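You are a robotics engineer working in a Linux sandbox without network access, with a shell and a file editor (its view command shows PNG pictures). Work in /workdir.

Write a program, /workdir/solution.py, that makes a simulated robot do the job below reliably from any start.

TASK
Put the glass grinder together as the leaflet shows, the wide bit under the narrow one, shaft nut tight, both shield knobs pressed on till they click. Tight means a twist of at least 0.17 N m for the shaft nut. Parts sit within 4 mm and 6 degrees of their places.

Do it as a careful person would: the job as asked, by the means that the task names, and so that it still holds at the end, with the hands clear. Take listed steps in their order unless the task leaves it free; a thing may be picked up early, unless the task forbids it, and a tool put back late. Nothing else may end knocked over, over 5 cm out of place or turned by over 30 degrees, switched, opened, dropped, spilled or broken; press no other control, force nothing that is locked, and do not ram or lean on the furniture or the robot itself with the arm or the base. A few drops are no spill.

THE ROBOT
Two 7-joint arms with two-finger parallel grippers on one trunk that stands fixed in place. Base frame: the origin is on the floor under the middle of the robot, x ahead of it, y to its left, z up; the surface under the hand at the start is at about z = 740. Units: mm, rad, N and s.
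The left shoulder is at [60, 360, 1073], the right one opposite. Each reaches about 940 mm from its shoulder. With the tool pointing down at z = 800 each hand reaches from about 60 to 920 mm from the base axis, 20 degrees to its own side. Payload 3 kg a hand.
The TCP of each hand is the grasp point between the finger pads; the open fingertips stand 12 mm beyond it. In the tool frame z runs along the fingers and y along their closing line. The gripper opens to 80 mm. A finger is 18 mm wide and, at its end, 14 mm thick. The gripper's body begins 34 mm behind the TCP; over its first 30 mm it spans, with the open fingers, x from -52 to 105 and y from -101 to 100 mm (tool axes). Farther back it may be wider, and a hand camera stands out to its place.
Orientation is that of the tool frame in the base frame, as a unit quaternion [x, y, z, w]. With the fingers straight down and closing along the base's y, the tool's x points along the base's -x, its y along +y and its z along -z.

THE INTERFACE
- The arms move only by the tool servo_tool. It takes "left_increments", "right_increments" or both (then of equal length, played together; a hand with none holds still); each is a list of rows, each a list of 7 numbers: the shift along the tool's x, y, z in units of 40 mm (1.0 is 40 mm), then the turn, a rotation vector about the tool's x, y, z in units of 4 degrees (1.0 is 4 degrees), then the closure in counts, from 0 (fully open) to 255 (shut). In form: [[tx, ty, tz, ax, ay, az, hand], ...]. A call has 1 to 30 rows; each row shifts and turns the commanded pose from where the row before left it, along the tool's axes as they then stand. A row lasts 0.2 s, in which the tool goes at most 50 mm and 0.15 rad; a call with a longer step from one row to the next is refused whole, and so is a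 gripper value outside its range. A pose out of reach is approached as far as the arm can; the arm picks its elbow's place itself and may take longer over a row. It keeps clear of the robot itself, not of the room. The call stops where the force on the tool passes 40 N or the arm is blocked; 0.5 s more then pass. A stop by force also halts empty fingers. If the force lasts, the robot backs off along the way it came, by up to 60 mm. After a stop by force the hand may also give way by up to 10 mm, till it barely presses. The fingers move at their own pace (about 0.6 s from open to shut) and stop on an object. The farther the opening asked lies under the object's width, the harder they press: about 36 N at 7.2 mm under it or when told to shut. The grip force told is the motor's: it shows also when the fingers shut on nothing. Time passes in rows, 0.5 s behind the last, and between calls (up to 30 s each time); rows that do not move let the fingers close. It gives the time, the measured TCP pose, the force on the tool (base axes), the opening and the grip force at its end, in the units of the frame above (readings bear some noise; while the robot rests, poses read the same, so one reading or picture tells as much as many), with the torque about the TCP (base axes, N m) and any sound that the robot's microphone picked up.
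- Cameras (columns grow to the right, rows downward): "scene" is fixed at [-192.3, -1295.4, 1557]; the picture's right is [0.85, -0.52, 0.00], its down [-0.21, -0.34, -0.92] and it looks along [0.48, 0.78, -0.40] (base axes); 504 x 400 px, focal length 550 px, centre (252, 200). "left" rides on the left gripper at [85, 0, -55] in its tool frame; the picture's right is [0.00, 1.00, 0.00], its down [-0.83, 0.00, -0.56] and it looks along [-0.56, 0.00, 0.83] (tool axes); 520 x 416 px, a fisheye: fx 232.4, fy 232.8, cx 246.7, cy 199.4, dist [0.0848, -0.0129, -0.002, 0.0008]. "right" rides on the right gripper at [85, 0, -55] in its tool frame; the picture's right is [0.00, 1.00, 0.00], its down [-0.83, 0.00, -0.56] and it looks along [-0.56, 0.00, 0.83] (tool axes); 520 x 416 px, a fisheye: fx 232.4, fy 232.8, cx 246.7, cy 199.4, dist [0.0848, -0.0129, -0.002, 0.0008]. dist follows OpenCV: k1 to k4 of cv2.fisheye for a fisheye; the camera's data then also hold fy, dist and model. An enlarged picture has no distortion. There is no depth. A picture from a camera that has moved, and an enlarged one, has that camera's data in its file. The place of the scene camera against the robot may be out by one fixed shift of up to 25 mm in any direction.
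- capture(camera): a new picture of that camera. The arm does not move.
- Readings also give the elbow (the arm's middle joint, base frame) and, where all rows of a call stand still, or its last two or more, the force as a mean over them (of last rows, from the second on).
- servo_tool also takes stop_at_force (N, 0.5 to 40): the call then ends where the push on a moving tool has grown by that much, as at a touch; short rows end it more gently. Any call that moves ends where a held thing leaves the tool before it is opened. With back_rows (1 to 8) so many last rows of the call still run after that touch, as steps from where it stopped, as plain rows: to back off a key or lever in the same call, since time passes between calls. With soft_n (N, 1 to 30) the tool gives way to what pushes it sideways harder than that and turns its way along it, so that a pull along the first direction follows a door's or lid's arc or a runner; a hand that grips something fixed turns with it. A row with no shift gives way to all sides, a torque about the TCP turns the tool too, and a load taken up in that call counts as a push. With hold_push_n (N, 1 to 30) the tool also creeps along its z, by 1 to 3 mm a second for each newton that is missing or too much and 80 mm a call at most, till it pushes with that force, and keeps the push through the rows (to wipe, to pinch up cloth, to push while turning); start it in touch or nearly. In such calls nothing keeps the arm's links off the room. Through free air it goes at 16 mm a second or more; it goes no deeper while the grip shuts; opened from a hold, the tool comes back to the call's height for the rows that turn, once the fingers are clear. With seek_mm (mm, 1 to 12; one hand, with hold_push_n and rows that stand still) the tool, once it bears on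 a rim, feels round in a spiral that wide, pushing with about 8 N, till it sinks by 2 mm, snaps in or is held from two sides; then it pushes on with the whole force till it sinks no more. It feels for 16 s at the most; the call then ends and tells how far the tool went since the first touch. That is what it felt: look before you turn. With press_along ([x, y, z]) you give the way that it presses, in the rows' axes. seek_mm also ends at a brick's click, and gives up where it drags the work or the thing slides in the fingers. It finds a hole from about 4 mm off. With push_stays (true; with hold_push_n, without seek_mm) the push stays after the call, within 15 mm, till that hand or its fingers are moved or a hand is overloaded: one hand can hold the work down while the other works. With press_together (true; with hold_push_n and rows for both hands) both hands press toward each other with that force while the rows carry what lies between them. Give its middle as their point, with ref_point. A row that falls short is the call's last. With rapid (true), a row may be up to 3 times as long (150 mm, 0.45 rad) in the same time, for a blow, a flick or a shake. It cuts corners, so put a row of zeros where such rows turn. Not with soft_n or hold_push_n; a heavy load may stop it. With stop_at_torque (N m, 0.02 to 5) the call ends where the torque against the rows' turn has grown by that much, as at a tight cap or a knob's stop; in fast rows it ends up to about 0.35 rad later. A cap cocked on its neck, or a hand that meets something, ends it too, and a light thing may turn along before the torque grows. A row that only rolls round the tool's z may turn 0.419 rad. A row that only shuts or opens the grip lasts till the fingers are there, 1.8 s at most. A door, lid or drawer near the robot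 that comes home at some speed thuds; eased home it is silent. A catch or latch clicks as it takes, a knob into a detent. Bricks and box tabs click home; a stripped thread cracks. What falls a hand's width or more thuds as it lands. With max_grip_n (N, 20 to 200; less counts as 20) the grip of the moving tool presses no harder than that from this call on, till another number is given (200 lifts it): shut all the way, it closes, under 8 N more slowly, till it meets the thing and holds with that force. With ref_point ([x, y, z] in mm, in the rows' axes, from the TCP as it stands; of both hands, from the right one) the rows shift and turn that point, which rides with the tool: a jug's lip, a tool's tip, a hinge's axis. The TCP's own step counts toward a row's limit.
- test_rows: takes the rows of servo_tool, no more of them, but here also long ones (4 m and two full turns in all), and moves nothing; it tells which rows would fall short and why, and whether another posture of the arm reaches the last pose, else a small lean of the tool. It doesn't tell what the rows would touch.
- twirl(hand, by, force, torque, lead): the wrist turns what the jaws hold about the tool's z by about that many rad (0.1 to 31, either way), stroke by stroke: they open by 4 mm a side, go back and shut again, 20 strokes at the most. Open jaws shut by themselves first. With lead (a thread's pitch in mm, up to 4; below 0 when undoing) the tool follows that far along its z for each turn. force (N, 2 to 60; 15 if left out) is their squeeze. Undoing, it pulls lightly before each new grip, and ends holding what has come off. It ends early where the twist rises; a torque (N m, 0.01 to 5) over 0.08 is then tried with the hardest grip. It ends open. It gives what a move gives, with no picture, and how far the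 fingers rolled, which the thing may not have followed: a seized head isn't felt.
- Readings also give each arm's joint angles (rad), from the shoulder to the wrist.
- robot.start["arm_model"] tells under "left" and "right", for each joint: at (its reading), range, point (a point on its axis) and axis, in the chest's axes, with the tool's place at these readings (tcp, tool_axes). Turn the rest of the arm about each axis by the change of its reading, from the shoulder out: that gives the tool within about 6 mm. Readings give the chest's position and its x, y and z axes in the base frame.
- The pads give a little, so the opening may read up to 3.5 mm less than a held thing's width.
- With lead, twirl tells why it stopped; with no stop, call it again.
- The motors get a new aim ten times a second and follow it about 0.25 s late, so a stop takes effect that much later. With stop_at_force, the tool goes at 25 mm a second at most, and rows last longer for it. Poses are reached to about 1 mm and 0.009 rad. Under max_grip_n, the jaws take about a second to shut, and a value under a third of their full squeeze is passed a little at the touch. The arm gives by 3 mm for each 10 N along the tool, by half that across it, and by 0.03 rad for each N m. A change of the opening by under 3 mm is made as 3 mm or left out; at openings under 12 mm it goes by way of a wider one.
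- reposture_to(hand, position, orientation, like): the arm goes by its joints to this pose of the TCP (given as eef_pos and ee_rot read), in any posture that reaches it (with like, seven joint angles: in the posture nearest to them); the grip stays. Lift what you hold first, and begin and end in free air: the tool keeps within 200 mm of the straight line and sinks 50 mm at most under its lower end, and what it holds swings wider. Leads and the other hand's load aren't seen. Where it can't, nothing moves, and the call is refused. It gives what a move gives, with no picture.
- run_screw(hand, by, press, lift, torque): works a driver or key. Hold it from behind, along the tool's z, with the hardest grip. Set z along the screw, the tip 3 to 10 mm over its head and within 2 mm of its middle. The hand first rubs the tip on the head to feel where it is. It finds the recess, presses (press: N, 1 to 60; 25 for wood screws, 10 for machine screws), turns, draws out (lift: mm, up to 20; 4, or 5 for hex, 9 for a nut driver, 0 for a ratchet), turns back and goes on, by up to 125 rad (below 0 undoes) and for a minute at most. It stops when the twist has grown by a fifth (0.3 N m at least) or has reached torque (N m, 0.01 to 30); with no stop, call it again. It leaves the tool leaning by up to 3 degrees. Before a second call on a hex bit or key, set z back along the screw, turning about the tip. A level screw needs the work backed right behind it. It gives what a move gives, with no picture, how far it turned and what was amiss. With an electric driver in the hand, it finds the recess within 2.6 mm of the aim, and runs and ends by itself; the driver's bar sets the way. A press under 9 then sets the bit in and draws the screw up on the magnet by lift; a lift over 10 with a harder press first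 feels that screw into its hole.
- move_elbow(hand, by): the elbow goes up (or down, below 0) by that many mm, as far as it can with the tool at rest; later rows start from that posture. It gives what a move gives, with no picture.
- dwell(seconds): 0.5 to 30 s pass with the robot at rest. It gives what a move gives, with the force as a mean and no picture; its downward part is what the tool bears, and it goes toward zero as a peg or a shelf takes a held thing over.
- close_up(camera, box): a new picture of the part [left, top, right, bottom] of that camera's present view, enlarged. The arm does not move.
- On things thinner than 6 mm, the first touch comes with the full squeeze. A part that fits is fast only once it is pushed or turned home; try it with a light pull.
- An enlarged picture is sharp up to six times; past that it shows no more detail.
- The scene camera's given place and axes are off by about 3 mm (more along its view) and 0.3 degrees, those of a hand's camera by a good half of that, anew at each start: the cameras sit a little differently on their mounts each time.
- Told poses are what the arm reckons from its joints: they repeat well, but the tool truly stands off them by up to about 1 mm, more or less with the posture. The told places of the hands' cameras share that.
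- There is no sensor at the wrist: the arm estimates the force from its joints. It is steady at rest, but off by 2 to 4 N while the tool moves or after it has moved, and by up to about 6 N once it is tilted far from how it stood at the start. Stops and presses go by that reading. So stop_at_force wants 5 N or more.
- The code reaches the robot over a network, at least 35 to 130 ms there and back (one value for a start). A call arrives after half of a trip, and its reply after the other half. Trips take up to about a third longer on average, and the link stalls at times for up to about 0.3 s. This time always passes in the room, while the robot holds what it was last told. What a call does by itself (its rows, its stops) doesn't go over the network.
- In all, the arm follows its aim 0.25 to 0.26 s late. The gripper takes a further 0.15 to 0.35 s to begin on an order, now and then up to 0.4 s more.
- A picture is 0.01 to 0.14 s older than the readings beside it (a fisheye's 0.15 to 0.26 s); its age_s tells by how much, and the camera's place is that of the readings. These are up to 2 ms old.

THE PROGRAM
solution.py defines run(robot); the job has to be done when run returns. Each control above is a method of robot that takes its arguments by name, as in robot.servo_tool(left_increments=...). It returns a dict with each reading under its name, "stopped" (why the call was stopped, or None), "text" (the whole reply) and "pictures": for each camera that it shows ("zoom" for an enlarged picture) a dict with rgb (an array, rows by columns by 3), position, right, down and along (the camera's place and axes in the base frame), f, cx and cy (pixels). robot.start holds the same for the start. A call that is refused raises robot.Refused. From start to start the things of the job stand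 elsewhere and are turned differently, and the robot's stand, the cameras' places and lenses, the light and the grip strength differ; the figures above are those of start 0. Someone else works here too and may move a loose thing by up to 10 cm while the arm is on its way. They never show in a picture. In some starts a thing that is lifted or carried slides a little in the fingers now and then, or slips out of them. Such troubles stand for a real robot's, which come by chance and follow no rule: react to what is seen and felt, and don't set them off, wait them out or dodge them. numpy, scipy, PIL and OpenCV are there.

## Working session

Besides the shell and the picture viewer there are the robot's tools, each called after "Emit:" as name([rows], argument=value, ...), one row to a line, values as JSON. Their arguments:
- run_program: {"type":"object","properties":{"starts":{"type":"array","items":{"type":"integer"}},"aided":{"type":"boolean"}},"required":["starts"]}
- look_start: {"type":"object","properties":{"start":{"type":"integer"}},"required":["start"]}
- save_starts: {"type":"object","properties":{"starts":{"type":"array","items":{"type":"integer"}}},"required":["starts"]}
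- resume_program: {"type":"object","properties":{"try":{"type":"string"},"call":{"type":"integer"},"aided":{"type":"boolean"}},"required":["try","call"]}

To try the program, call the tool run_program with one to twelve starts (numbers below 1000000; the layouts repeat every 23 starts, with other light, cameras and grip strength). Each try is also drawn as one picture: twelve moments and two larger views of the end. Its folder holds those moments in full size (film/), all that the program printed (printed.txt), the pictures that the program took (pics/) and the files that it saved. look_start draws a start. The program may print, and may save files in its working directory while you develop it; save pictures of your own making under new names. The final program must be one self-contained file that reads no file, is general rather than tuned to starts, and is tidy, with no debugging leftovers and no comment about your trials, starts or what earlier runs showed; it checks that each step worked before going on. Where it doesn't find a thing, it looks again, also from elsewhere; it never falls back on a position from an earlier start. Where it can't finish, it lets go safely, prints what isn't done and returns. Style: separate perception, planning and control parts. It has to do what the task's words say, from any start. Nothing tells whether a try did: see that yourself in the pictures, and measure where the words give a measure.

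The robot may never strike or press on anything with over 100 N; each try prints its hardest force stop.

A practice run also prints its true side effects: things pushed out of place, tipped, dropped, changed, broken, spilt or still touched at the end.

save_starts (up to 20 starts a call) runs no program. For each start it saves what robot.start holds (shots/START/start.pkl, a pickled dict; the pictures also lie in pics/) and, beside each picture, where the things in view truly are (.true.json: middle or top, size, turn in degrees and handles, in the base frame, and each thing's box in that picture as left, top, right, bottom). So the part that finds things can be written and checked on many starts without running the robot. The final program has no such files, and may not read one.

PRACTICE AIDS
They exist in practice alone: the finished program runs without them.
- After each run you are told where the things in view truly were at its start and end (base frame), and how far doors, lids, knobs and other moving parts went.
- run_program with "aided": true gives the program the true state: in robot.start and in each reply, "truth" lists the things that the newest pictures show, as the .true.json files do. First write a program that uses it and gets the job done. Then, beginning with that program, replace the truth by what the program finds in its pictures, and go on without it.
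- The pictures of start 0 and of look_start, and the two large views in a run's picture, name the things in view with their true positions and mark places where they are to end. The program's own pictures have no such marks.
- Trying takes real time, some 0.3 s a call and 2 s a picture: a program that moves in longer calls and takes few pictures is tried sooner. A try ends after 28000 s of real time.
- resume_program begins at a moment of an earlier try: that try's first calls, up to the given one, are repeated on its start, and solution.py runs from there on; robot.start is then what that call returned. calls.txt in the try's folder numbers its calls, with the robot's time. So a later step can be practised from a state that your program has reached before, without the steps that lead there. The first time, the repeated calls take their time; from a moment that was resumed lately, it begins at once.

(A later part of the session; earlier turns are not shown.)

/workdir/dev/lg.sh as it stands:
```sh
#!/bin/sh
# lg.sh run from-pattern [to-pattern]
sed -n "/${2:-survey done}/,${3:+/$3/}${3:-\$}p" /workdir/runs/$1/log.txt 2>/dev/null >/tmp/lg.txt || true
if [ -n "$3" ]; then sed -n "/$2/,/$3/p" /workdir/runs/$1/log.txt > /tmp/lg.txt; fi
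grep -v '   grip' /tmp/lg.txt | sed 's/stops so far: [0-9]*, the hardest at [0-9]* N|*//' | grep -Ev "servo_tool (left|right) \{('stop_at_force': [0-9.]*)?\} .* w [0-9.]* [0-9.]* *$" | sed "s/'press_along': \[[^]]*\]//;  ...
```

View /workdir/runs/040_start9/film.png

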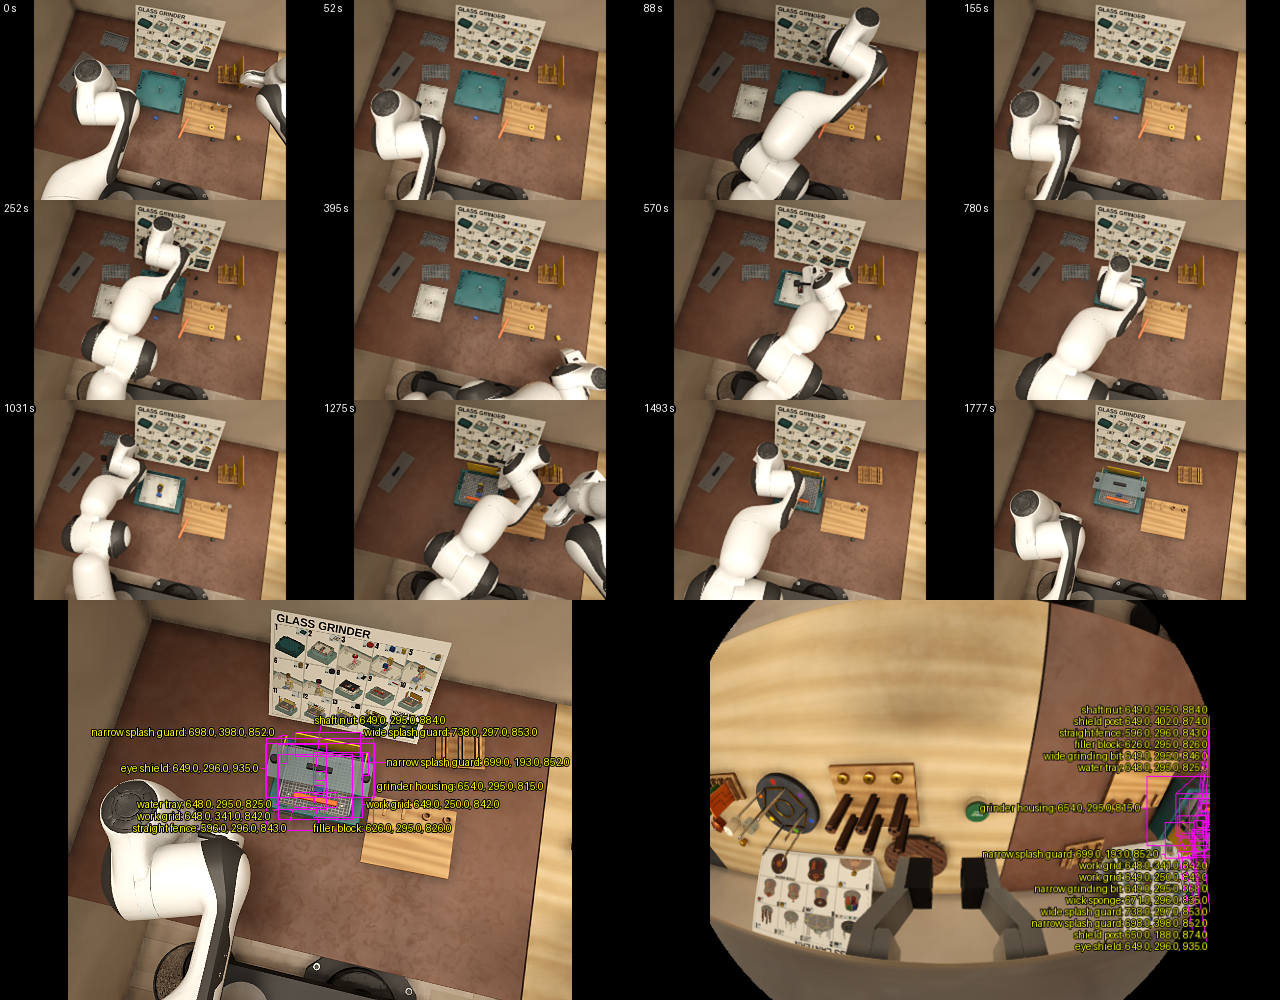

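```bash
cd /workdir
cp -r src /workdir/dev/src_040; cd dev; W=200 ./lg.sh 040_start17 state12 | head -60; cat ../src/space.py
```

```text
[163 c778 t1319] ===== narrow guard state12_778.pkl cpu 53 real 1375
[163 c778 t1319] route narrow guard [863. -108. 795.] ('1.7', 'right', '[844. -102. 828.] yaw -13 lean 15', 'direct [557. 211. 887.] yaw 69 lean 15') 0.7s
[164 c782 t1325] near narrow guard [863. -107.2 794.3] yaw -13.8 tilt 2.6 err [-0. 0.8 0.3] d [-0.4 0.4 -0.4 -0.8 0.2 -0.3] s 0.81 [163]
[165 c791 t1336] held narrow guard d(tool) [-0. 0.2 -0. -0.3 -0. 0.1] err [0.6 0.6 0. ] [164]
[165 c791 t1336] route narrow guard [864. -107. 841.] ('0.4', 'right', '[844. -101. 874.] yaw -13 lean 15', 'direct [557. 211. 887.] yaw 69 lean 15')
[166 c796 t1346] group housing d [0.2 0.1 -0.2 0.1 0.1 -0. ] err [-0.1 0.9 -0.2] s 0.54 [165]
[167 c797 t1346] held narrow guard d(tool) [-0. -0. -0. 0. -0. 0.1] err [-0.2 0. -0. ] [166]
[168 c801 t1353] held narrow guard d(tool) [-0.1 -0. 0.3 0. -0.1 -0. ] err [-0.2 0.1 -0.3] [167]
[169 c805 t1357] held narrow guard d(tool) [-0. 0. -0. -0. -0. -0.] err [-0.1 0.1 -0. ] [168]
[169 c805 t1357] group housing d [0.3 -0.2 0.1 0.1 -0. -0. ] err [0.2 0.8 -0.1] s 0.57 [165, 168] 0.2s
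[169 c814 t1367] lowered, left -0.5
[171 c822 t1379] SEATED [0.9 0.2] s 0.86 TRUE off [1. 1. 0.] tilt 1 [169, 170]
[171 c822 t1379] ===== shield post state13_822.pkl cpu 56 real 1460
[171 c822 t1379] route shield post [675. -130. 818.] ('1.2', 'left', '[674. -130. 852.] yaw 165 lean 15', 'direct [781. 199. 908.] yaw -96 lean 15') 1.0s
[171 c822 t1379] route shield post [675. -185. 818.] ('1.4', 'left', '[675. -184. 852.] yaw -46 lean 15', 'direct [780. 201. 908.] yaw -66 lean 15') 0.5s
[171 c822 t1379] NO PATH nopath822.pkl right [420. -480. 1100.] 0.8s
[171 c822 t1379] MISHAP the right arm finds no way
[171 c823 t1384] route shield post [675. -130. 818.] ('1.2', 'left', '[675. -129. 852.] yaw -45 lean 15', 'direct [780. 201. 908.] yaw -66 lean 15') 0.6s
[171 c823 t1384] route shield post [675. -185. 818.] ('1.4', 'left', '[675. -184. 852.] yaw -46 lean 15', 'direct [780. 201. 908.] yaw -66 lean 15') 0.6s
[171 c823 t1384] NO PATH nopath823.pkl right [420. -480. 1100.] 0.8s
[171 c823 t1384] MISHAP the right arm finds no way
[171 c824 t1388] route shield post [675. -130. 818.] ('1.2', 'left', '[675. -129. 852.] yaw -75 lean 15', 'direct [780. 201. 908.] yaw -66 lean 15') 0.5s
[171 c824 t1388] route shield post [675. -185. 818.] ('1.4', 'left', '[675. -184. 852.] yaw -46 lean 15', 'direct [780. 201. 908.] yaw -66 lean 15') 0.5s
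[171 c824 t1388] NO PATH nopath824.pkl right [420. -480. 1100.] 0.9s
[171 c824 t1388] MISHAP the right arm finds no way
[171 c824 t1388] route shield post [675. -130. 818.] ('1.3', 'left', '[675. -130. 852.] yaw -105 lean 0', 'direct [781. 200. 908.] yaw -66 lean 0') 0.6s
[171 c824 t1388] route shield post [675. -185. 818.] ('1.4', 'left', '[675. -184. 852.] yaw -46 lean 15', 'direct [780. 201. 908.] yaw -66 lean 15') 0.5s
[171 c824 t1388] NO PATH nopath824.pkl right [420. -480. 1100.] 0.9s
[171 c824 t1388] MISHAP the right arm finds no way
[171 c824 t1388] route shield post [675. -130. 818.] ('1.3', 'left', '[674. -130. 852.] yaw -15 lean 15', 'direct [780. 201. 908.] yaw -66 lean 15') 0.7s
[171 c824 t1388] route shield post [675. -185. 818.] ('1.4', 'left', '[675. -184. 852.] yaw -46 lean 15', 'direct [780. 201. 908.] yaw -66 lean 15') 0.6s
[171 c824 t1388] NO PATH nopath824.pkl right [420. -480. 1100.] 0.9s
[171 c824 t1388] MISHAP the right arm finds no way
[171 c824 t1388] route shield post [675. -130. 818.] ('1.4', 'left', '[675. -130. 852.] yaw -135 lean 0', 'direct [781. 200. 908.] yaw -66 lean 0') 0.8s
[171 c824 t1388] route shield post [675. -185. 818.] ('1.4', 'left', '[675. -184. 852.] yaw -46 lean 15', 'direct [780. 201. 908.] yaw -66 lean 15') 0.6s
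[171 c824 t1388] NO PATH nopath824.pkl right [420. -480. 1100.] 0.8s
[171 c824 t1388] MISHAP the right arm finds no way
[171 c824 t1388] route shield post [675. -130. 818.] ('1.4', 'left', '[675. -130. 852.] yaw 30 lean 0', 'direct [781. 200. 908.] yaw -66 lean 0') 0.8s
[171 c824 t1388] route shield post [675. -185. 818.] ('1.4', 'left', '[675. -184. 852.] yaw -46 lean 15', 'direct [780. 201. 908.] yaw -66 lean 15') 0.6s
[171 c824 t1388] NO PATH nopath824.pkl right [420. -480. 1100.] 0.9s
[171 c824 t1388] MISHAP the right arm finds no way
[171 c824 t1388] route shield post [675. -130. 818.] ('1.5', 'left', '[676. -129. 852.] yaw 60 lean 15', 'direct [781. 199. 908.] yaw -96 lean 15') 0.8s
[171 c824 t1388] route shield post [675. -185. 818.] ('1.4', 'left', '[675. -184. 852.] yaw -46 lean 15', 'direct [780. 201. 908.] yaw -66 lean 15') 0.6s
[171 c824 t1388] NO PATH nopath824.pkl right [420. -480. 1100.] 0.9s
[171 c824 t1388] MISHAP the right arm finds no way
[171 c824 t1388] route shield post [675. -130. 818.] ('1.5', 'left', '[676. -129. 852.] yaw 60 lean 15', 'direct [781. 199. 908.] yaw -96 lean 15') 0.7s
[171 c824 t1388] route shield post [675. -185. 818.] ('1.6', 'left', '[675. -184. 852.] yaw -76 lean 15', 'direct [780. 201. 908.] yaw -66 lean 15') 0.7s
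[171 c824 t1388] NO PATH nopath824.pkl right [420. -480. 1100.] 0.8s
[171 c824 t1388] MISHAP the right arm finds no way
[171 c824 t1388] route shield post [675. -130. 818.] ('1.5', 'left', '[675. -129. 852.] yaw 135 lean 15', 'direct [781. 199. 908.] yaw -96 lean 15') 0.8s
[171 c824 t1388] route shield post [675. -185. 818.] ('1.6', 'left', '[675. -184. 852.] yaw -76 lean 15', 'direct [780. 201. 908.] yaw -66 lean 15') 0.7s
[171 c824 t1388] NO PATH nopath824.pkl right [420. -480. 1100.] 0.9s
[171 c824 t1388] MISHAP the right arm finds no way
[171 c824 t1388] route shield post [675. -130. 818.] ('1.8', 'left', '[675. -128. 844.] yaw 90 lean 30', 'direct [780. 199. 900.] yaw -111 lean 30') 1.1s
[171 c824 t1388] route shield post [675. -185. 818.] ('1.6', 'left', '[675. -184. 852.] yaw -76 lean 15', 'direct [780. 201. 908.] yaw -66 lean 15') 0.8s
[171 c824 t1388] NO PATH nopath824.pkl right [420. -480. 1100.] 0.9s
[171 c824 t1388] MISHAP the right arm finds no way
[171 c824 t1388] route shield post [675. -130. 818.] ('1.8', 'left', '[675. -128. 844.] yaw 90 lean 30', 'direct [780. 199. 900.] yaw -111 lean 30') 1.0s
[171 c824 t1388] route shield post [675. -185. 818.] ('1.6', 'left', '[675. -184. 852.] yaw 134 lean 15', 'direct [781. 199. 908.] yaw -96 lean 15') 0.8s
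[171 c824 t1388] NO PATH nopath824.pkl right [420. -480. 1100.] 0.9s
from kin import *

# ======================================================================
# PLANNING: free space, paths and viewpoints
# ======================================================================

LINK_RADIUS = 60.0
LINK = Shape(15.0).turned([(0, -50), (LINK_RADIUS, -50), (LINK_RADIUS, 50), (0, 50)], weight=0)
FULL_STRETCH = 712.0
CRUISING = 50.0
MAP_CORNER, MAP_CELL, MAP_SIZE = np.array([200.0, -700.0]), 2.0, (520, 880)


def parking_pose(arm):
    return tool_pose((420, 480 * arm.side, 1100))


def arm_bodies(arm, tool, joints, opening):
    return [(hand_shape(round(opening)), tool)] + [(LINK, shift(*ball)) for ball in arm.kinematics.links(joints)]


@functools.lru_cache(60)
def relief(shape, *numbers):
    """The window of the height map that a body covers, and its heights there; the numbers are its pose."""
    pose = np.reshape(numbers, (4, 4))
    middle, half = shape.extent(pose)[:, :2]
    window = tuple(map(slice, *(np.clip((middle + side * half - MAP_CORNER) // MAP_CELL + (side > 0), 0, MAP_SIZE).astype(int)
                                for side in SIDES)))
    cells = (np.moveaxis(np.mgrid[window], 0, -1) + 0.5) * MAP_CELL + MAP_CORNER
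    return window, np.array([shape.tops(pose, np.pad(row, ((0, 0), (0, 1)))) for row in cells], np.float32).reshape(cells.shape[:2])


class Space:
    """Tells how much room a body or an arm has among obstacles."""

    def __init__(self, bodies):
        self.bodies = list(bodies)
        self.middles, self.halves = np.stack([shape.extent(pose) for shape, pose in self.bodies], 1)

    def above_table(self):
        return Space(itertools.compress(self.bodies, self.middles[:, 2] > TABLE))

    def nearby(self, middle, half, margin):
        """The obstacles that may lie within a margin of an upright box, the nearest first."""
        gaps = (abs(self.middles - middle) - self.halves - half).max(1)
        return [self.bodies[k] for k in np.argsort(gaps)[:(gaps < margin).sum()]]

    def room(self, shape, pose, cap, least=-np.inf):
        """The gap to the nearest obstacle, up to cap; it gives up once that is under least."""
        for body in self.nearby(*shape.extent(pose), cap):
            cap = clearance(shape, pose, *body, cap)
            if cap < least:
                break
        return cap

    def distance(self, points, cap):
        bodies = self.nearby((points.max(0) + points.min(0)) / 2, np.ptp(points, axis=0) / 2, cap)
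        distances = (shape.distance(carry(inverse(pose), points), cap) for shape, pose in bodies)
        return functools.reduce(np.minimum, distances, np.full(len(points), cap))

    def heights(self):
        heights = np.zeros(MAP_SIZE, np.float32)
        for shape, pose in self.bodies:
            window, tops = relief(shape, *pose.ravel())
            heights[window] = np.maximum(heights[window], tops)
        return heights

    def is_under(self, shape, poses):
        """A quick, rough test for many poses of a body: do the obstacles stay below it?"""
        left = np.arange(len(poses))
        for stride in (97, 23, 5):
            points, kept = shape.skin[::stride].T, [left[:0]]
            for batch in np.array_split(left, len(left) * points.size // 300000 + 1):
                x, y, z = (poses[batch, :3, :3] @ points + poses[batch, :3, 3:]).swapaxes(0, 1)
                cells = [((values - low) / MAP_CELL).astype(int) for values, low in zip((x, y), MAP_CORNER)]
                kept.append(batch[(self.heights.take(cells[0] * MAP_SIZE[1] + cells[1], mode="clip") < z).all(1)])
            left = np.concatenate(kept)
        return np.isin(np.arange(len(poses)), left)

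    def link_room(self, arm, joints):
        return self.distance(arm.kinematics.links(joints), 2 * LINK_RADIUS).min() - LINK_RADIUS


def reach_cost(arm, tools):
    """A first price for poses of the hand by their lean, a low camera and the arm's stretch; infinite out of reach."""
    lean = np.degrees(np.arccos(np.clip(-tools[..., 2, 2], -1, 1)))
    stretch = arm.kinematics.stretch(tools)
    cost = (lean / 45) ** 2 + 2.5 * np.minimum(tools[..., 2, 0], 0) ** 2 + np.maximum(0, (stretch - FULL_STRETCH + 50) / 50) ** 2
    return np.where((stretch < FULL_STRETCH) & (lean < 100), cost, np.inf)


def joint_cost(spare):
    return np.where(spare > 0.12, 2 * np.maximum(0, 1 - spare / 0.6) ** 2, np.inf)


def withdrawn(arm, pose, offset):
    """A pose of the hand shifted, and drawn toward the shoulder where that would take it out of reach."""
    most = max(FULL_STRETCH - 12, arm.kinematics.stretch(pose))
    inward = unit((arm.kinematics.shoulder - pose[:3, 3]) * (1, 1, 0))
    pose = moved(pose, offset)
    return moved(pose, inward * max(0.0, 1.1 * (arm.kinematics.stretch(pose) - most)))


def climb(arm, pose, height):
    """Poses from a given one up to a height."""
    rise = max(height - pose[2, 3], 0.5)
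    return [withdrawn(arm, pose, Z * part) for part in np.linspace(0, rise, math.ceil((rise - 1) / 20) + 1)]


def find_path(arm, target, space):
    """A way for a hand and its load: the legs of poses up and across, and the one down to the target; or None."""
    start = arm.pose
    shapes = [(hand_shape(round(arm.opening)), SAME)] + ([(arm.load.kind.shape, arm.hold)] if arm.load else [])
    corners = np.vstack([carry(own, shape.corners) for shape, own in shapes])

    def is_free(poses, margin, at_ends=np.inf):
        for pose in poses[len(poses) // 2::-1] + poses[len(poses) // 2 + 1:]:
            least = min(margin, at_ends + min(length((pose - end)[:2, 3]) for end in (start, target)) / 6)
            if any(space.room(shape, pose @ own, least, least) < least for shape, own in shapes):
                return False
        return True

    def is_high(poses):
        return all(carry(pose, corners)[:, 2].min() > TABLE + CRUISING for pose in poses)

    def is_in_reach(poses):
        postures, spare = arm.kinematics.track(arm.joints, poses)
        return spare > 0.03 and all(space.link_room(arm, joints) > 0 for joints in postures[1::2])

    if arm.kinematics.solve([target])[1][0] < 0:
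        return None
    is_short = gap(start, target)[0] < 40 and gap(start, target)[1] < 15
    lowest = min(start[2, 3], target[2, 3])
    middle = np.array([520.0, 250.0 * arm.side, 1050.0])
    detours = [[]] + [[tool_pose(middle, yaw * arm.side)] for yaw in (-60, -130, 10)]
    for at_ends, detour, rise in [*itertools.product([22], detours, (0, 25, 55, 90, 130, 180, 240, 310)),
                                  *itertools.product([4], detours, (180, 130, 90, 240, 55, 25))]:
        up, down = climb(arm, start, lowest + rise), climb(arm, target, lowest + rise)[::-1]
        stops, up, down = [up[-1], *detour, down[0]], up[1:], down[1:]
        for long_ways in itertools.product((False, True), repeat=len(stops) - 1):
            across = [sweep(a, b, long_way) for a, b, long_way in zip(stops, stops[1:], long_ways)]
            way = sum(across, [])
            if ((is_free(way, 2) if is_short else is_high(way) and is_free(stops[:1] + way, 22, at_ends))
                    and is_free(up[1:] + down[:-1], 0) and is_in_reach(up[1::2] + way + down[::-2][::-1])):
                return [up, *across], down
    return None


def edge_on(pose, centre):
    """Eyes round a point that lie in the plane of a pose's x and z."""
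    return list(centre + 200 * ring(8)[:, :2] @ pose[:3, [0, 2]].T)


def find_viewpoint(arms, centre, radius, space, blockers, earlier):
    """An arm and a pose from which its camera sees a ball well, and from another side than the earlier eyes."""
    probes = centre + np.vstack([ring(6) * radius * 0.5, Z * 0])
    options = []
    for arm in arms:
        for farther, lean, yaw in itertools.product((1.0, 1.4, 2.0), (-22, 0, 18), range(0, 360, 20)):
            tool = tool_pose((0, 0, 0), yaw, lean)
            camera = tool @ arm.camera.mount
            eye = centre - camera[:3, 2] * (165 + 1.1 * radius) * farther
            tool = moved(tool, eye - camera[:3, 3])
            alike = sum(max(0.0, 1 - angle_between(eye - centre, other - centre) / 55) ** 2 for other in earlier)
            distance, angle = gap(arm.pose, tool)
            cost = reach_cost(arm, tool) + 1.5 * (farther - 1) + 8 * alike + distance / 700 + angle / 300
            options.append((float(cost), arm, tool, eye))
    best = (np.inf, None, None)
    for cost, arm, tool, eye in sorted(options, key=lambda option: option[0]):
        if cost >= best[0]:
            break
        hidden = np.zeros(len(probes), bool)
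        for shape, pose in blockers:
            hidden |= shape.hides(carry(inverse(pose), probes), carry(inverse(pose), eye))
        cost += 8 * hidden.mean()
        if cost >= best[0] or space.room(hand_shape(round(arm.opening)), tool, 28, 27) < 27:
            continue
        (joints,), (spare,) = arm.kinematics.solve([tool])
        cost += joint_cost(spare)
        if cost < best[0] and space.link_room(arm, joints) > 15:
            best = (cost, arm, tool)
    return best[1:]
```

```bash
cd /workdir/dev; cat ../src/kin.py; cat np.py sim.py; python3 np.py 040_start17 nopath822.pkl 2>&1 | tail -30
```

```text
from survey import *

# ======================================================================
# PLANNING: kinematics
# ======================================================================

DOWNWARD = turn(Y, 180)


def tool_pose(position, yaw=0.0, lean=0.0):
    """A hand over a point; its camera looks toward yaw, and lean tips the fingers that way."""
    return shift(*position) @ turn(Z, yaw) @ turn(Y, -lean) @ DOWNWARD


def lean_and_yaw(pose):
    """Splits a hand's orientation into a lean from straight down (rotation vector) and a yaw."""
    axis = np.cross(-Z, pose[:3, 2])
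    lean = unit(axis) * math.radians(angle_between(-Z, pose[:3, 2]))
    upright = cv2.Rodrigues(-lean)[0] @ pose[:3, :3]
    return lean, heading(-upright[:, 0])


class Kinematics:
    """One arm's joints, for many poses at a time."""

    def __init__(self, start, hand):
        model = start["arm_model"][hand]
        chest = frame(Rotation.from_matrix(np.transpose(start["chest axes"])).as_matrix(), start["chest position"])
        self.at = np.array(model["at"])
        self.low, self.high = np.transpose(model["range"])
        self.points = carry(chest, model["point"])
        self.axes = unit(np.array(model["axis"]) @ chest[:3, :3].T)
        self.tool = chest @ frame(Rotation.from_matrix(np.transpose(model["tool_axes"])).as_matrix(), model["tcp"])
        self.skew = np.array([np.cross(np.eye(3), axis) for axis in self.axes])
        self.shoulder = self.points[0]
        self.mirror = float(np.sign(self.axes[0, 2]))
        wrist = carry(inverse(self.tool), self.points[5])
        self.wrist_depth, self.wrist_offset = -wrist[2], length(wrist[:2])

    def forward(self, joints):
        """Tool poses, joint points and joint axes."""
        count = len(joints)
        rotation, origin = np.tile(np.eye(3), (count, 1, 1)), np.zeros((count, 3))
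        points, axes = np.zeros((2, count, 7, 3))
        angles = (joints - self.at)[:, :, None, None]
        steps = np.eye(3) + np.sin(angles) * self.skew + (1 - np.cos(angles)) * (self.skew @ self.skew)
        for k in range(7):
            points[:, k] = rotation @ self.points[k] + origin
            axes[:, k] = rotation @ self.axes[k]
            rotation = rotation @ steps[:, k]
            origin = points[:, k] - rotation @ self.points[k]
        poses = np.tile(np.eye(4), (count, 1, 1))
        poses[:, :3, :3] = rotation @ self.tool[:3, :3]
        poses[:, :3, 3] = rotation @ self.tool[:3, 3] + origin
        return poses, points, axes

    def _converge(self, targets, joints, rounds, pull):
        """Damped least squares; pull draws the elbow toward the plane above the shoulder."""
        lever = 300.0
        for _ in range(rounds):
            poses, points, axes = self.forward(joints)
            error = np.hstack([(targets[:, :3, 3] - poses[:, :3, 3]) / lever,
                               rotvec(targets[:, :3, :3] @ poses[:, :3, :3].transpose(0, 2, 1))])
            jacobian = np.concatenate([np.cross(axes, poses[:, None, :3, 3] - points) / lever, axes], 2)
            wish = np.zeros_like(joints)
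            wish[:, 2] = -pull * joints[:, 2]
            rest = error - np.einsum("nji,nj->ni", jacobian, wish)
            square = jacobian.transpose(0, 2, 1) @ jacobian + 2e-3 * np.eye(6)
            step = wish + (jacobian @ np.linalg.solve(square, rest[:, :, None]))[:, :, 0]
            joints = joints + step / np.maximum(1, np.abs(step).max(1, keepdims=True) / 0.35)
            joints[:, :6] = np.clip(joints[:, :6], self.low[:6], self.high[:6])
            joints[:, 3] = np.maximum(joints[:, 3], 0.56)
        return joints, np.linalg.norm(error, axis=1) * lever

    def stretch(self, tools):
        """How far from the shoulder the wrist has to be at least for each pose."""
        way = tools[..., :3, 3] - self.wrist_depth * tools[..., :3, 2] - self.shoulder
        along = (way * tools[..., :3, 2]).sum(-1)
        return np.hypot(along, np.sqrt(np.maximum((way ** 2).sum(-1) - along ** 2, 0)) - self.wrist_offset)

    def links(self, joints):
        """The middles of balls that fill the forearm and the wrist."""
        _, (points,), (axes,) = self.forward(np.array([joints], float))
        elbow, wrist, bulge = points[3], points[5], 68 * axes[5]
        return np.array([*np.linspace(elbow, wrist, 5), wrist + bulge, wrist - bulge, points[6]])

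    def spare(self, joints):
        """How far the joints are from their ends and from a stretched elbow (rad)."""
        room = np.minimum(joints - self.low, self.high - joints)
        return np.minimum(room.min(-1), 1.5 * (joints[..., 3] - 0.56))

    def solve(self, targets):
        """Elbow-up postures for the poses, and the room that each leaves (negative: out of reach)."""
        targets = np.asarray(targets)
        way = targets[:, :3, 3] - self.shoulder
        bearing = np.arctan2(way[:, 1], way[:, 0])
        yaws = np.radians([lean_and_yaw(pose)[1] for pose in targets])
        joints = np.tile([0.0, 0.35, 0.0, 1.8, 0.0, 1.0, 0.0], (len(targets), 1))
        joints[:, 0], joints[:, 6] = self.mirror * bearing, self.mirror * (bearing - yaws)
        joints, _ = self._converge(targets, joints, 14, 0.5)
        joints, error = self._converge(targets, joints, 8, 0.0)
        middle = (self.low[6] + self.high[6]) / 2
        joints[:, 6] = (joints[:, 6] - middle + math.pi) % (2 * math.pi) - math.pi + middle
        return joints, np.where(error < 1.0, self.spare(joints), -error / 100)

    def track(self, joints, path):
        """The postures along a path of close poses, from a given posture, and the least room on it."""
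        postures, room = [], np.inf
        joints = np.array([joints], float)
        for pose in path:
            joints, error = self._converge(pose[None], joints, 4, 0.0)
            postures.append(joints[0])
            room = min(room, self.spare(joints[0]) if error[0] < 4 else -1.0)
            if room < 0:
                break
        return np.array(postures), room


def straight(a, b, step=40.0, swing=7.0):
    """Poses from a (left out) to b, at most step mm and swing degrees apart."""
    distance, angle = gap(a, b)
    count = max(1, math.ceil(distance / step), math.ceil(angle / swing))
    return [between(a, b, (k + 1) / count) for k in range(count)]


def sweep(a, b, long_way, step=40.0, swing=7.0):
    """Like straight, but the hand's lean and its yaw change apart, the yaw the short or the long way round."""
    (lean_a, yaw_a), (lean_b, yaw_b) = lean_and_yaw(a), lean_and_yaw(b)
    change = (yaw_b - yaw_a + 180) % 360 - 180
    if long_way:
        change -= math.copysign(360, change)
    angle = abs(change) + math.degrees(length(lean_b - lean_a))
    count = max(1, math.ceil(gap(a, b)[0] / step), math.ceil(angle / swing))
    path = []
    for share in (np.arange(count) + 1) / count:
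        lean = cv2.Rodrigues(lean_a + share * (lean_b - lean_a))[0]
        rotation = lean @ (turn(Z, yaw_a + share * change) @ DOWNWARD)[:3, :3]
        path.append(frame(rotation, a[:3, 3] + share * (b[:3, 3] - a[:3, 3])))
    return path
from sim import *
import space as SP
run,name=sys.argv[1:3]
w,d=world(run,name)
arm=w.arms[d['arm']!='left'];target=d['target'];other=w.other(arm)
bodies=w.obstacles()+arm_bodies(other,other.pose,other.joints,other.opening);space=Space(bodies)
def tl(tool):
    l,y=lean_and_yaw(tool);return '%s yaw %.0f lean %.0f'%(tool[:3,3].round(),y,np.degrees(length(l)))
print(tl(arm.pose),arm.joints,'->',tl(target),arm.kinematics.solve([target]),arm.opening)
shapes=[(hand_shape(round(arm.opening)),SAME)]+([(arm.load.kind.shape,arm.hold)] if arm.load else [])
room=lambda poses:min([space.room(s,p@o,40) for s,o in shapes for p in poses] or [99])
start=arm.pose;lowest=min(start[2,3],target[2,3])
middle=np.array([520.0,250.0*arm.side,1050.0])
for detour,rise in itertools.product([[]]+[[tool_pose(middle,yaw*arm.side)] for yaw in (-60,-130,10)][:int(sys.argv[3]) if sys.argv[3:] else 0],(0,25,55,90,130,180,240,310)):
    up,down=climb(arm,start,lowest+rise),climb(arm,target,lowest+rise)[::-1]
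    stops,up,down=[up[-1],*detour,down[0]],up[1:],down[1:]
    for lw in itertools.product((False,True),repeat=len(stops)-1):
        way=sum([sweep(a,b,l) for a,b,l in zip(stops,stops[1:],lw)],[])
        post,spare=arm.kinematics.track(arm.joints,up[1::2]+way+down[::-2][::-1])
        print(len(detour),rise,lw,'way %.1f ends %.1f spare %.2f link %.0f'%(room(stops[:1]+way),room(up[1:]+down[:-1]),spare,min([space.link_room(arm,j) for j in post[1::2]] or [99])))
# offline worlds from dumped states
from d2 import *
import time
class FakeRobot:
    class Refused(Exception): pass
    def __init__(s,run,readings=None):
        st=pickle.load(open(f'/workdir/runs/{run}/start.pkl','rb'));st['pictures']=pickle.load(open('/workdir/shots/0/start.pkl','rb'))['pictures']
        if readings: st.update(readings)
        s.start=st
def walls(scene,high):
    far,left=scene.high=np.array(high)
    for xs, ys, zs in (((far, far + 200), (-1500, left + 200), (0, 2500)), ((-500, far), (left, left + 200), (0, 2500)),((240, far), (-1500, left), (TABLE - 200, TABLE))):
        scene.fixtures.append((Shape(400).box(xs, ys, zs, weight=0), SAME))
def world(run,name,cls=None):
    d=pickle.load(open(f'/workdir/runs/{run}/{name}','rb'))
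    w=(cls or Scout)(FakeRobot(run,d.get('readings')))
    for k,T in d['things']: w.scene.add(KN[k],T)
    walls(w.scene,d['high'])
    for t in w.scene.of_kind(LEAFLET): w.scene.fixtures.append(leaflet_stand(t))
    for a,m in zip(w.arms,d['mounts']): a.camera.mount=m
    for a,l in zip(w.arms,d.get('loads',[None,None])):
        if l: a.load,a.hold=w.scene.things[l[0]],l[1]
    return w,d
[478. 263. 976.] yaw -20 lean 18 [ 1.05  0.7  -0.01  1.31 -0.34  1.09  1.55] -> [ 420. -480. 1100.] yaw -0 lean 0 (array([[-0.32, -0.54,  0.  ,  2.53, -0.  ,  1.16, -0.32]]), array([0.51])) 12.9
0 0 (False,) way 14.6 ends 99.0 spare 0.41 link 60
0 0 (True,) way 14.6 ends 99.0 spare -0.09 link 60
0 25 (False,) way -0.5 ends -0.5 spare 0.42 link 60
0 25 (True,) way -0.5 ends -0.5 spare -0.08 link 60
0 55 (False,) way -3.5 ends -3.5 spare 0.43 link 60
0 55 (True,) way -3.5 ends -3.5 spare -0.06 link 60
0 90 (False,) way -3.5 ends -3.5 spare 0.45 link 43
0 90 (True,) way -3.5 ends -3.5 spare -0.05 link 43
0 130 (False,) way -3.3 ends -3.5 spare 0.47 link 43
0 130 (True,) way -3.3 ends -3.5 spare -0.03 link 43
0 180 (False,) way 7.3 ends -3.5 spare 0.53 link 36
0 180 (True,) way 7.3 ends -3.5 spare -0.00 link 36
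0 240 (False,) way 3.9 ends -3.5 spare 0.53 link 36
0 240 (True,) way 3.9 ends -3.5 spare -0.08 link 36
0 310 (False,) way 34.7 ends -3.5 spare 0.44 link 38
0 310 (True,) way 34.7 ends -3.5 spare -0.05 link 38
```

```bash
cd /workdir/dev; grep -E "examine fence" ../runs/040_start18/log.txt | cut -c1-200; W=200 ./lg.sh 040_start18 "===== clear" "state00" | head -30;  W=200 ./lg.sh 040_start18 state09 | head -12; grep -n "MISHAP" ../runs/040_start18/log.txt | head -5 | cut -c1-150; ls ../runs/040_start18 | grep -v '^v'; ls ../shots/18/pics; cat pa.sh
```

```text
[44 c156 t241] examine fence [747.5   9.4 752.3] yaw 21.1 tilt 8.8 err [ 0.5 -3.6 -1.7] tr(yaw -159.0 tilt 93) score 0.54 1.7s
[47 c169 t278] examine fence [765.9 153.3 740. ] yaw 91.9 tilt 10.0 err [ 18.9 140.3 -14. ] tr(yaw -159.0 tilt 93) score 0.40 2.3s
[50 c180 t298] examine fence [758.6 251.1 745.2] yaw 91.8 tilt 89.5 err [ 11.6 238.1  -8.8] tr(yaw -159.0 tilt 93) score 0.00 2.5s
[52 c187 t311] examine fence [914.4 392.6 745.1] yaw -167.8 tilt 90.0 err [167.4 379.6  -8.9] tr(yaw -159.0 tilt 93) score 0.09 0.5s
[68 c248 t413] ===== clear
[68 c248 t413] ===== water tray state00_248.pkl cpu 52 real 345
[145 c690 t1262] ===== fence state09_690.pkl cpu 91 real 1293
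[145 c690 t1262] route fence [747. 9. 752.] None 1.7s
[145 c690 t1262] route fence [747. 9. 752.] None 0.3s
[145 c690 t1262] room for fence None 215.4s
[145 c690 t1262] MISHAP no hand can get at the fence
[145 c690 t1262] route fence [747. 9. 752.] None 1.3s
[145 c690 t1262] route fence [747. 9. 752.] None 0.3s
[145 c690 t1262] room for fence None 206.1s
[145 c690 t1262] MISHAP no hand can get at the fence
[145 c690 t1262] route fence [747. 9. 752.] None 1.2s
[145 c690 t1262] route fence [747. 9. 752.] None 0.4s
[145 c690 t1262] room for fence None 198.6s
69:[81 c336 t581] MISHAP the shaft seal is not in the fingers
210:[145 c690 t1262] MISHAP no hand can get at the fence
214:[145 c690 t1262] MISHAP no hand can get at the fence
218:[145 c690 t1262] MISHAP no hand can get at the fence
222:[145 c690 t1262] MISHAP no hand can get at the fence
failed09_690.pkl
log.txt
pics
printed.txt
scene.pkl
solution.py
start.pkl
state00_248.pkl
state01_290.pkl
state02_368.pkl
state03_413.pkl
state04_485.pkl
state05_521.pkl
state06_567.pkl
state07_605.pkl
state08_644.pkl
state09_690.pkl
stateCC_248.pkl
000_left.json
000_left.png
000_left.true.json
000_right.json
000_right.png
000_right.true.json
000_scene.json
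000_scene.png
000_scene.true.json
#!/bin/bash
cd /workdir/dev
L=${@:-$(seq 0 22)}
for k in $L; do echo s$k; done | xargs -P2 -n1 python3 t22.py 2>&1 | python3 -c "
import sys,re
for l in sys.stdin:
    w=l.split();print(*w[:1],*[x for x in w[1:] if not re.fullmatch(r'\w+:[lr]h?[0-5](>regrip)?',x)],flush=True)"
```

```bash
cd /workdir/dev; W=170 ./lg.sh 040_start4 state14 | grep -v "examine" | head -50; grep examine ../runs/040_start4/log.txt | grep "shield post" | cut -c1-170 | head -40
```

```text
[204 c1039 t1826] ===== shield post state14_1039.pkl cpu 97 real 1869
[204 c1039 t1826] route shield post [688. -183. 817.] ('0.9', 'right', '[689. -182. 851.] yaw 32 lean 15', 'direct [691. 89. 909.] yaw 161 lean 15') 0.5s
[205 c1046 t1838] near shield post [686.8 -183. 817.2] yaw 1.5 tilt 0.1 err [-0.2 -0. -0.8] d [-1.2 -0.4 0.1 0. 0.2 -0.2] s 0.79 [204]
[206 c1057 t1851] held shield post d(tool) [-1.5 -0.1 5.8 0.1 0.7 -0. ] err [-0. 0.6 -1. ] [205]
[206 c1057 t1851] route shield post [687. -183. 859.] ('0.3', 'right', '[688. -183. 899.] yaw 31 lean 15', 'direct [691. 89. 914.] yaw 161 lean 14')
[206 c1059 t1856] right {} [688.9, -77.6, 1028.7] F [-1.4, -2.5, 0.3] w 0.0 34.1 stop 10: the held thing left the tool
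[206 c1061 t1859] MISHAP the shield post is not in the fingers
[228 c1141 t2007] NOT FOUND shield post
[258 c1245 t2169] NOT FOUND shield post
[264 c1265 t2198] NO PATH nopath1265.pkl right [750. -100. 1085.]
[264 c1265 t2198] MISHAP the right arm finds no way
[273 c1299 t2255] NO PATH nopath1299.pkl left [750. 130. 1085.]
[273 c1299 t2255] MISHAP the left arm finds no way
[286 c1350 t2364] NOT FOUND shield post
[286 c1350 t2364] MISHAP the shield post is nowhere to be seen
[307 c1425 t2498] NOT FOUND shield post
[337 c1531 t2668] NOT FOUND shield post
[343 c1551 t2696] NO PATH nopath1551.pkl right [750. -100. 1085.]
[343 c1551 t2696] MISHAP the right arm finds no way
[352 c1583 t2750] NO PATH nopath1583.pkl left [750. 130. 1085.]
[352 c1583 t2750] MISHAP the left arm finds no way
[365 c1633 t2848] NOT FOUND shield post
[365 c1633 t2848] MISHAP the shield post is nowhere to be seen
[386 c1710 t2991] NOT FOUND shield post
[415 c1814 t3165] NOT FOUND shield post
[421 c1833 t3191] NO PATH nopath1833.pkl right [750. -100. 1085.]
[421 c1833 t3191] MISHAP the right arm finds no way
[430 c1865 t3246] NO PATH nopath1865.pkl left [750. 130. 1085.]
[430 c1865 t3246] MISHAP the left arm finds no way
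[443 c1912 t3330] NOT FOUND shield post
[443 c1912 t3330] MISHAP the shield post is nowhere to be seen
[465 c1989 t3476] NOT FOUND shield post
[495 c2097 t3656] NOT FOUND shield post
[501 c2117 t3685] NO PATH nopath2117.pkl right [750. -100. 1085.]
[501 c2117 t3685] MISHAP the right arm finds no way
[510 c2151 t3742] NO PATH nopath2151.pkl left [750. 130. 1085.]
[510 c2151 t3742] MISHAP the left arm finds no way
[523 c2199 t3836] route shield post [702. 176. 827.] None 1.8s
[523 c2199 t3836] route shield post [702. 176. 827.] None 1.3s
[523 c2199 t3836] room for shield post None 5.2s
[523 c2199 t3836] MISHAP no hand can get at the shield post
[523 c2200 t3848] route shield post [702. 176. 827.] None 1.7s
[523 c2200 t3848] route shield post [702. 176. 827.] None 1.1s
[523 c2200 t3848] room for shield post None 4.5s
[523 c2200 t3848] MISHAP no hand can get at the shield post
[523 c2201 t3857] route shield post [702. 176. 827.] None 1.9s
[523 c2201 t3857] route shield post [702. 176. 827.] None 1.4s
[523 c2201 t3857] room for shield post None 5.2s
[523 c2201 t3857] MISHAP no hand can get at the shield post
[523 c2202 t3868] route shield post [702. 176. 827.] None 1.7s
[209 c1072 t1878] examine shield post [710.4 -60.7 743.2] yaw -0.7 tilt 92.2 err [-10.6  52.3 -15.8] tr(yaw -96.0 tilt 102) score 0.00 1.6s
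[219 c1107 t1943] examine shield post [632.1 172.8 837.7] yaw 0.7 tilt 100.8 err [ -73.9 -130.2  -36.3] tr(yaw -52.0 tilt 0) score 0.00 2.5s
[222 c1118 t1962] examine shield post [955.  -45.4 746.7] yaw 90.4 tilt 91.4 err [234.   67.6 -12.3] tr(yaw -96.0 tilt 102) score 0.27 1.7s
[225 c1130 t1985] examine shield post [637.3 231.9 836. ] yaw 172.2 tilt 96.1 err [-68.7 -71.1 -38. ] tr(yaw -52.0 tilt 0) score 0.00 2.3s
[228 c1141 t2007] examine shield post [955.  -44.9 746.4] yaw 88.7 tilt 89.2 err [234.   68.1 -12.6] tr(yaw -96.0 tilt 102) score 0.28 1.8s
[249 c1212 t2110] examine shield post [724.7 210.8 834.1] yaw 84.6 tilt 102.0 err [ 18.7 -92.2 -39.9] tr(yaw -52.0 tilt 0) score 0.00 3.1s
[252 c1223 t2130] examine shield post [967.3 -44.6 745.7] yaw 88.6 tilt 89.0 err [246.3  68.4 -13.3] tr(yaw -96.0 tilt 102) score 0.28 1.9s
[255 c1232 t2141] examine shield post [969.6 -45.  746.1] yaw 88.6 tilt 89.1 err [248.6  68.  -12.9] tr(yaw -96.0 tilt 102) score 0.27 1.8s
[258 c1245 t2169] examine shield post [606.5 592.  742.5] yaw 62.1 tilt 89.9 err [ -99.5  289.  -131.5] tr(yaw -52.0 tilt 0) score 0.26 1.6s
[277 c1314 t2293] examine shield post [658.1 208.2 844.7] yaw 174.0 tilt 87.7 err [-47.9 -94.8 -29.3] tr(yaw -52.0 tilt 0) score 0.34 3.3s
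[280 c1325 t2314] examine shield post [689.9 174.4 836.4] yaw -99.0 tilt 100.3 err [ -16.1 -128.6  -37.6] tr(yaw -52.0 tilt 0) score 0.38 2.5s
[283 c1337 t2338] examine shield post [954.2 -44.9 746.4] yaw 89.1 tilt 89.9 err [233.2  68.1 -12.6] tr(yaw -96.0 tilt 102) score 0.29 1.7s
[286 c1350 t2364] examine shield post [601.7 593.8 741.2] yaw 62.1 tilt 90.1 err [-104.3  290.8 -132.8] tr(yaw -52.0 tilt 0) score 0.24 1.7s
[288 c1359 t2383] examine shield post [705.1 -59.  757.8] yaw -3.1 tilt 88.4 err [-15.9  54.   -1.2] tr(yaw -96.0 tilt 102) score 0.00 0.3s
[298 c1395 t2450] examine shield post [958.7 -44.9 746.5] yaw 88.7 tilt 89.2 err [237.7  68.1 -12.5] tr(yaw -96.0 tilt 102) score 0.27 1.7s
[301 c1404 t2461] examine shield post [954.6 -45.4 746.7] yaw 90.5 tilt 91.4 err [233.6  67.6 -12.3] tr(yaw -96.0 tilt 102) score 0.27 1.7s
[304 c1413 t2473] examine shield post [959.7 -45.  746.4] yaw 88.7 tilt 89.2 err [238.7  68.  -12.6] tr(yaw -96.0 tilt 102) score 0.28 1.8s
[307 c1425 t2498] examine shield post [673.  221.  834.3] yaw -91.5 tilt 99.8 err [-33.  -82.  -39.7] tr(yaw -52.0 tilt 0) score 0.31 3.4s
[328 c1499 t2612] examine shield post [705.6 216.4 835.8] yaw -87.9 tilt 104.4 err [ -0.4 -86.6 -38.2] tr(yaw -52.0 tilt 0) score 0.41 3.0s
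[331 c1509 t2630] examine shield post [958.9 -45.4 746.8] yaw 88.7 tilt 89.3 err [237.9  67.6 -12.2] tr(yaw -96.0 tilt 102) score 0.28 1.7s
[334 c1518 t2641] examine shield post [962.9 -45.1 746.5] yaw 88.7 tilt 89.3 err [241.9  67.9 -12.5] tr(yaw -96.0 tilt 102) score 0.27 1.7s
[337 c1531 t2668] examine shield post [602.1 594.4 742.1] yaw 62.6 tilt 89.1 err [-103.9  291.4 -131.9] tr(yaw -52.0 tilt 0) score 0.24 1.7s
[356 c1600 t2787] examine shield post [705.  114.9 848.8] yaw 87.7 tilt 103.8 err [  -1.  -188.1  -25.2] tr(yaw -52.0 tilt 0) score 0.35 3.4s
[359 c1612 t2810] examine shield post [893.7 -43.5 745.7] yaw -91.5 tilt 90.6 err [172.7  69.5 -13.3] tr(yaw -96.0 tilt 102) score 0.32 1.8s
[362 c1621 t2823] examine shield post [959.4 -44.9 746.1] yaw 89.2 tilt 90.0 err [238.4  68.1 -12.9] tr(yaw -96.0 tilt 102) score 0.29 1.7s
[365 c1633 t2848] examine shield post [602.3 594.3 742.5] yaw 62.4 tilt 89.3 err [-103.7  291.3 -131.5] tr(yaw -52.0 tilt 0) score 0.24 1.7s
[367 c1642 t2866] examine shield post [705.3 -58.9 757.5] yaw -2.6 tilt 88.4 err [-15.7  54.1  -1.5] tr(yaw -96.0 tilt 102) score 0.00 0.3s
[377 c1676 t2927] examine shield post [629.4 170.4 845.8] yaw -2.5 tilt 103.2 err [ -76.6 -132.6  -28.2] tr(yaw -52.0 tilt 0) score 0.36 2.5s
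[380 c1687 t2946] examine shield post [959.9 -45.1 746.4] yaw 90.6 tilt 91.4 err [238.9  67.9 -12.6] tr(yaw -96.0 tilt 102) score 0.26 1.8s
[383 c1699 t2969] examine shield post [637.4 231.8 836.3] yaw 172.2 tilt 96.1 err [-68.6 -71.2 -37.7] tr(yaw -52.0 tilt 0) score 0.00 2.4s
[386 c1710 t2991] examine shield post [960.5 -45.3 746.6] yaw 90.2 tilt 91.6 err [239.5  67.7 -12.4] tr(yaw -96.0 tilt 102) score 0.28 1.8s
[407 c1784 t3108] examine shield post [704.1 169.7 838.2] yaw -101.8 tilt 94.8 err [  -1.9 -133.3  -35.8] tr(yaw -52.0 tilt 0) score 0.37 3.2s
[410 c1796 t3131] examine shield post [704.  218.2 840.8] yaw -88.4 tilt 103.1 err [ -2.  -84.8 -33.2] tr(yaw -52.0 tilt 0) score 0.36 3.2s
[413 c1806 t3149] examine shield post [956.2 -44.8 746.3] yaw 88.7 tilt 89.2 err [235.2  68.2 -12.7] tr(yaw -96.0 tilt 102) score 0.27 1.8s
[415 c1814 t3165] examine shield post [623.6 659.9 740.9] yaw -117.4 tilt 88.5 err [ -82.4  356.9 -133.1] tr(yaw -52.0 tilt 0) score 0.24 0.4s
[434 c1882 t3284] examine shield post [698.1 110.7 847.2] yaw -101.9 tilt 82.2 err [  -7.9 -192.3  -26.8] tr(yaw -52.0 tilt 0) score 0.36 2.9s
[437 c1894 t3307] examine shield post [893.9 -43.9 746.3] yaw -90.2 tilt 89.2 err [172.9  69.1 -12.7] tr(yaw -96.0 tilt 102) score 0.33 1.8s
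[440 c1903 t3319] examine shield post [959.5 -44.8 746.3] yaw 89.2 tilt 90.1 err [238.5  68.2 -12.7] tr(yaw -96.0 tilt 102) score 0.28 1.7s
[443 c1912 t3330] examine shield post [962.8 -45.2 746.7] yaw 88.6 tilt 89.2 err [241.8  67.8 -12.3] tr(yaw -96.0 tilt 102) score 0.27 1.7s
[446 c1923 t3352] examine shield post [711.5 -62.2 744.5] yaw 0.7 tilt 90.7 err [ -9.5  50.8 -14.5] tr(yaw -96.0 tilt 102) score 0.00 1.6s
```

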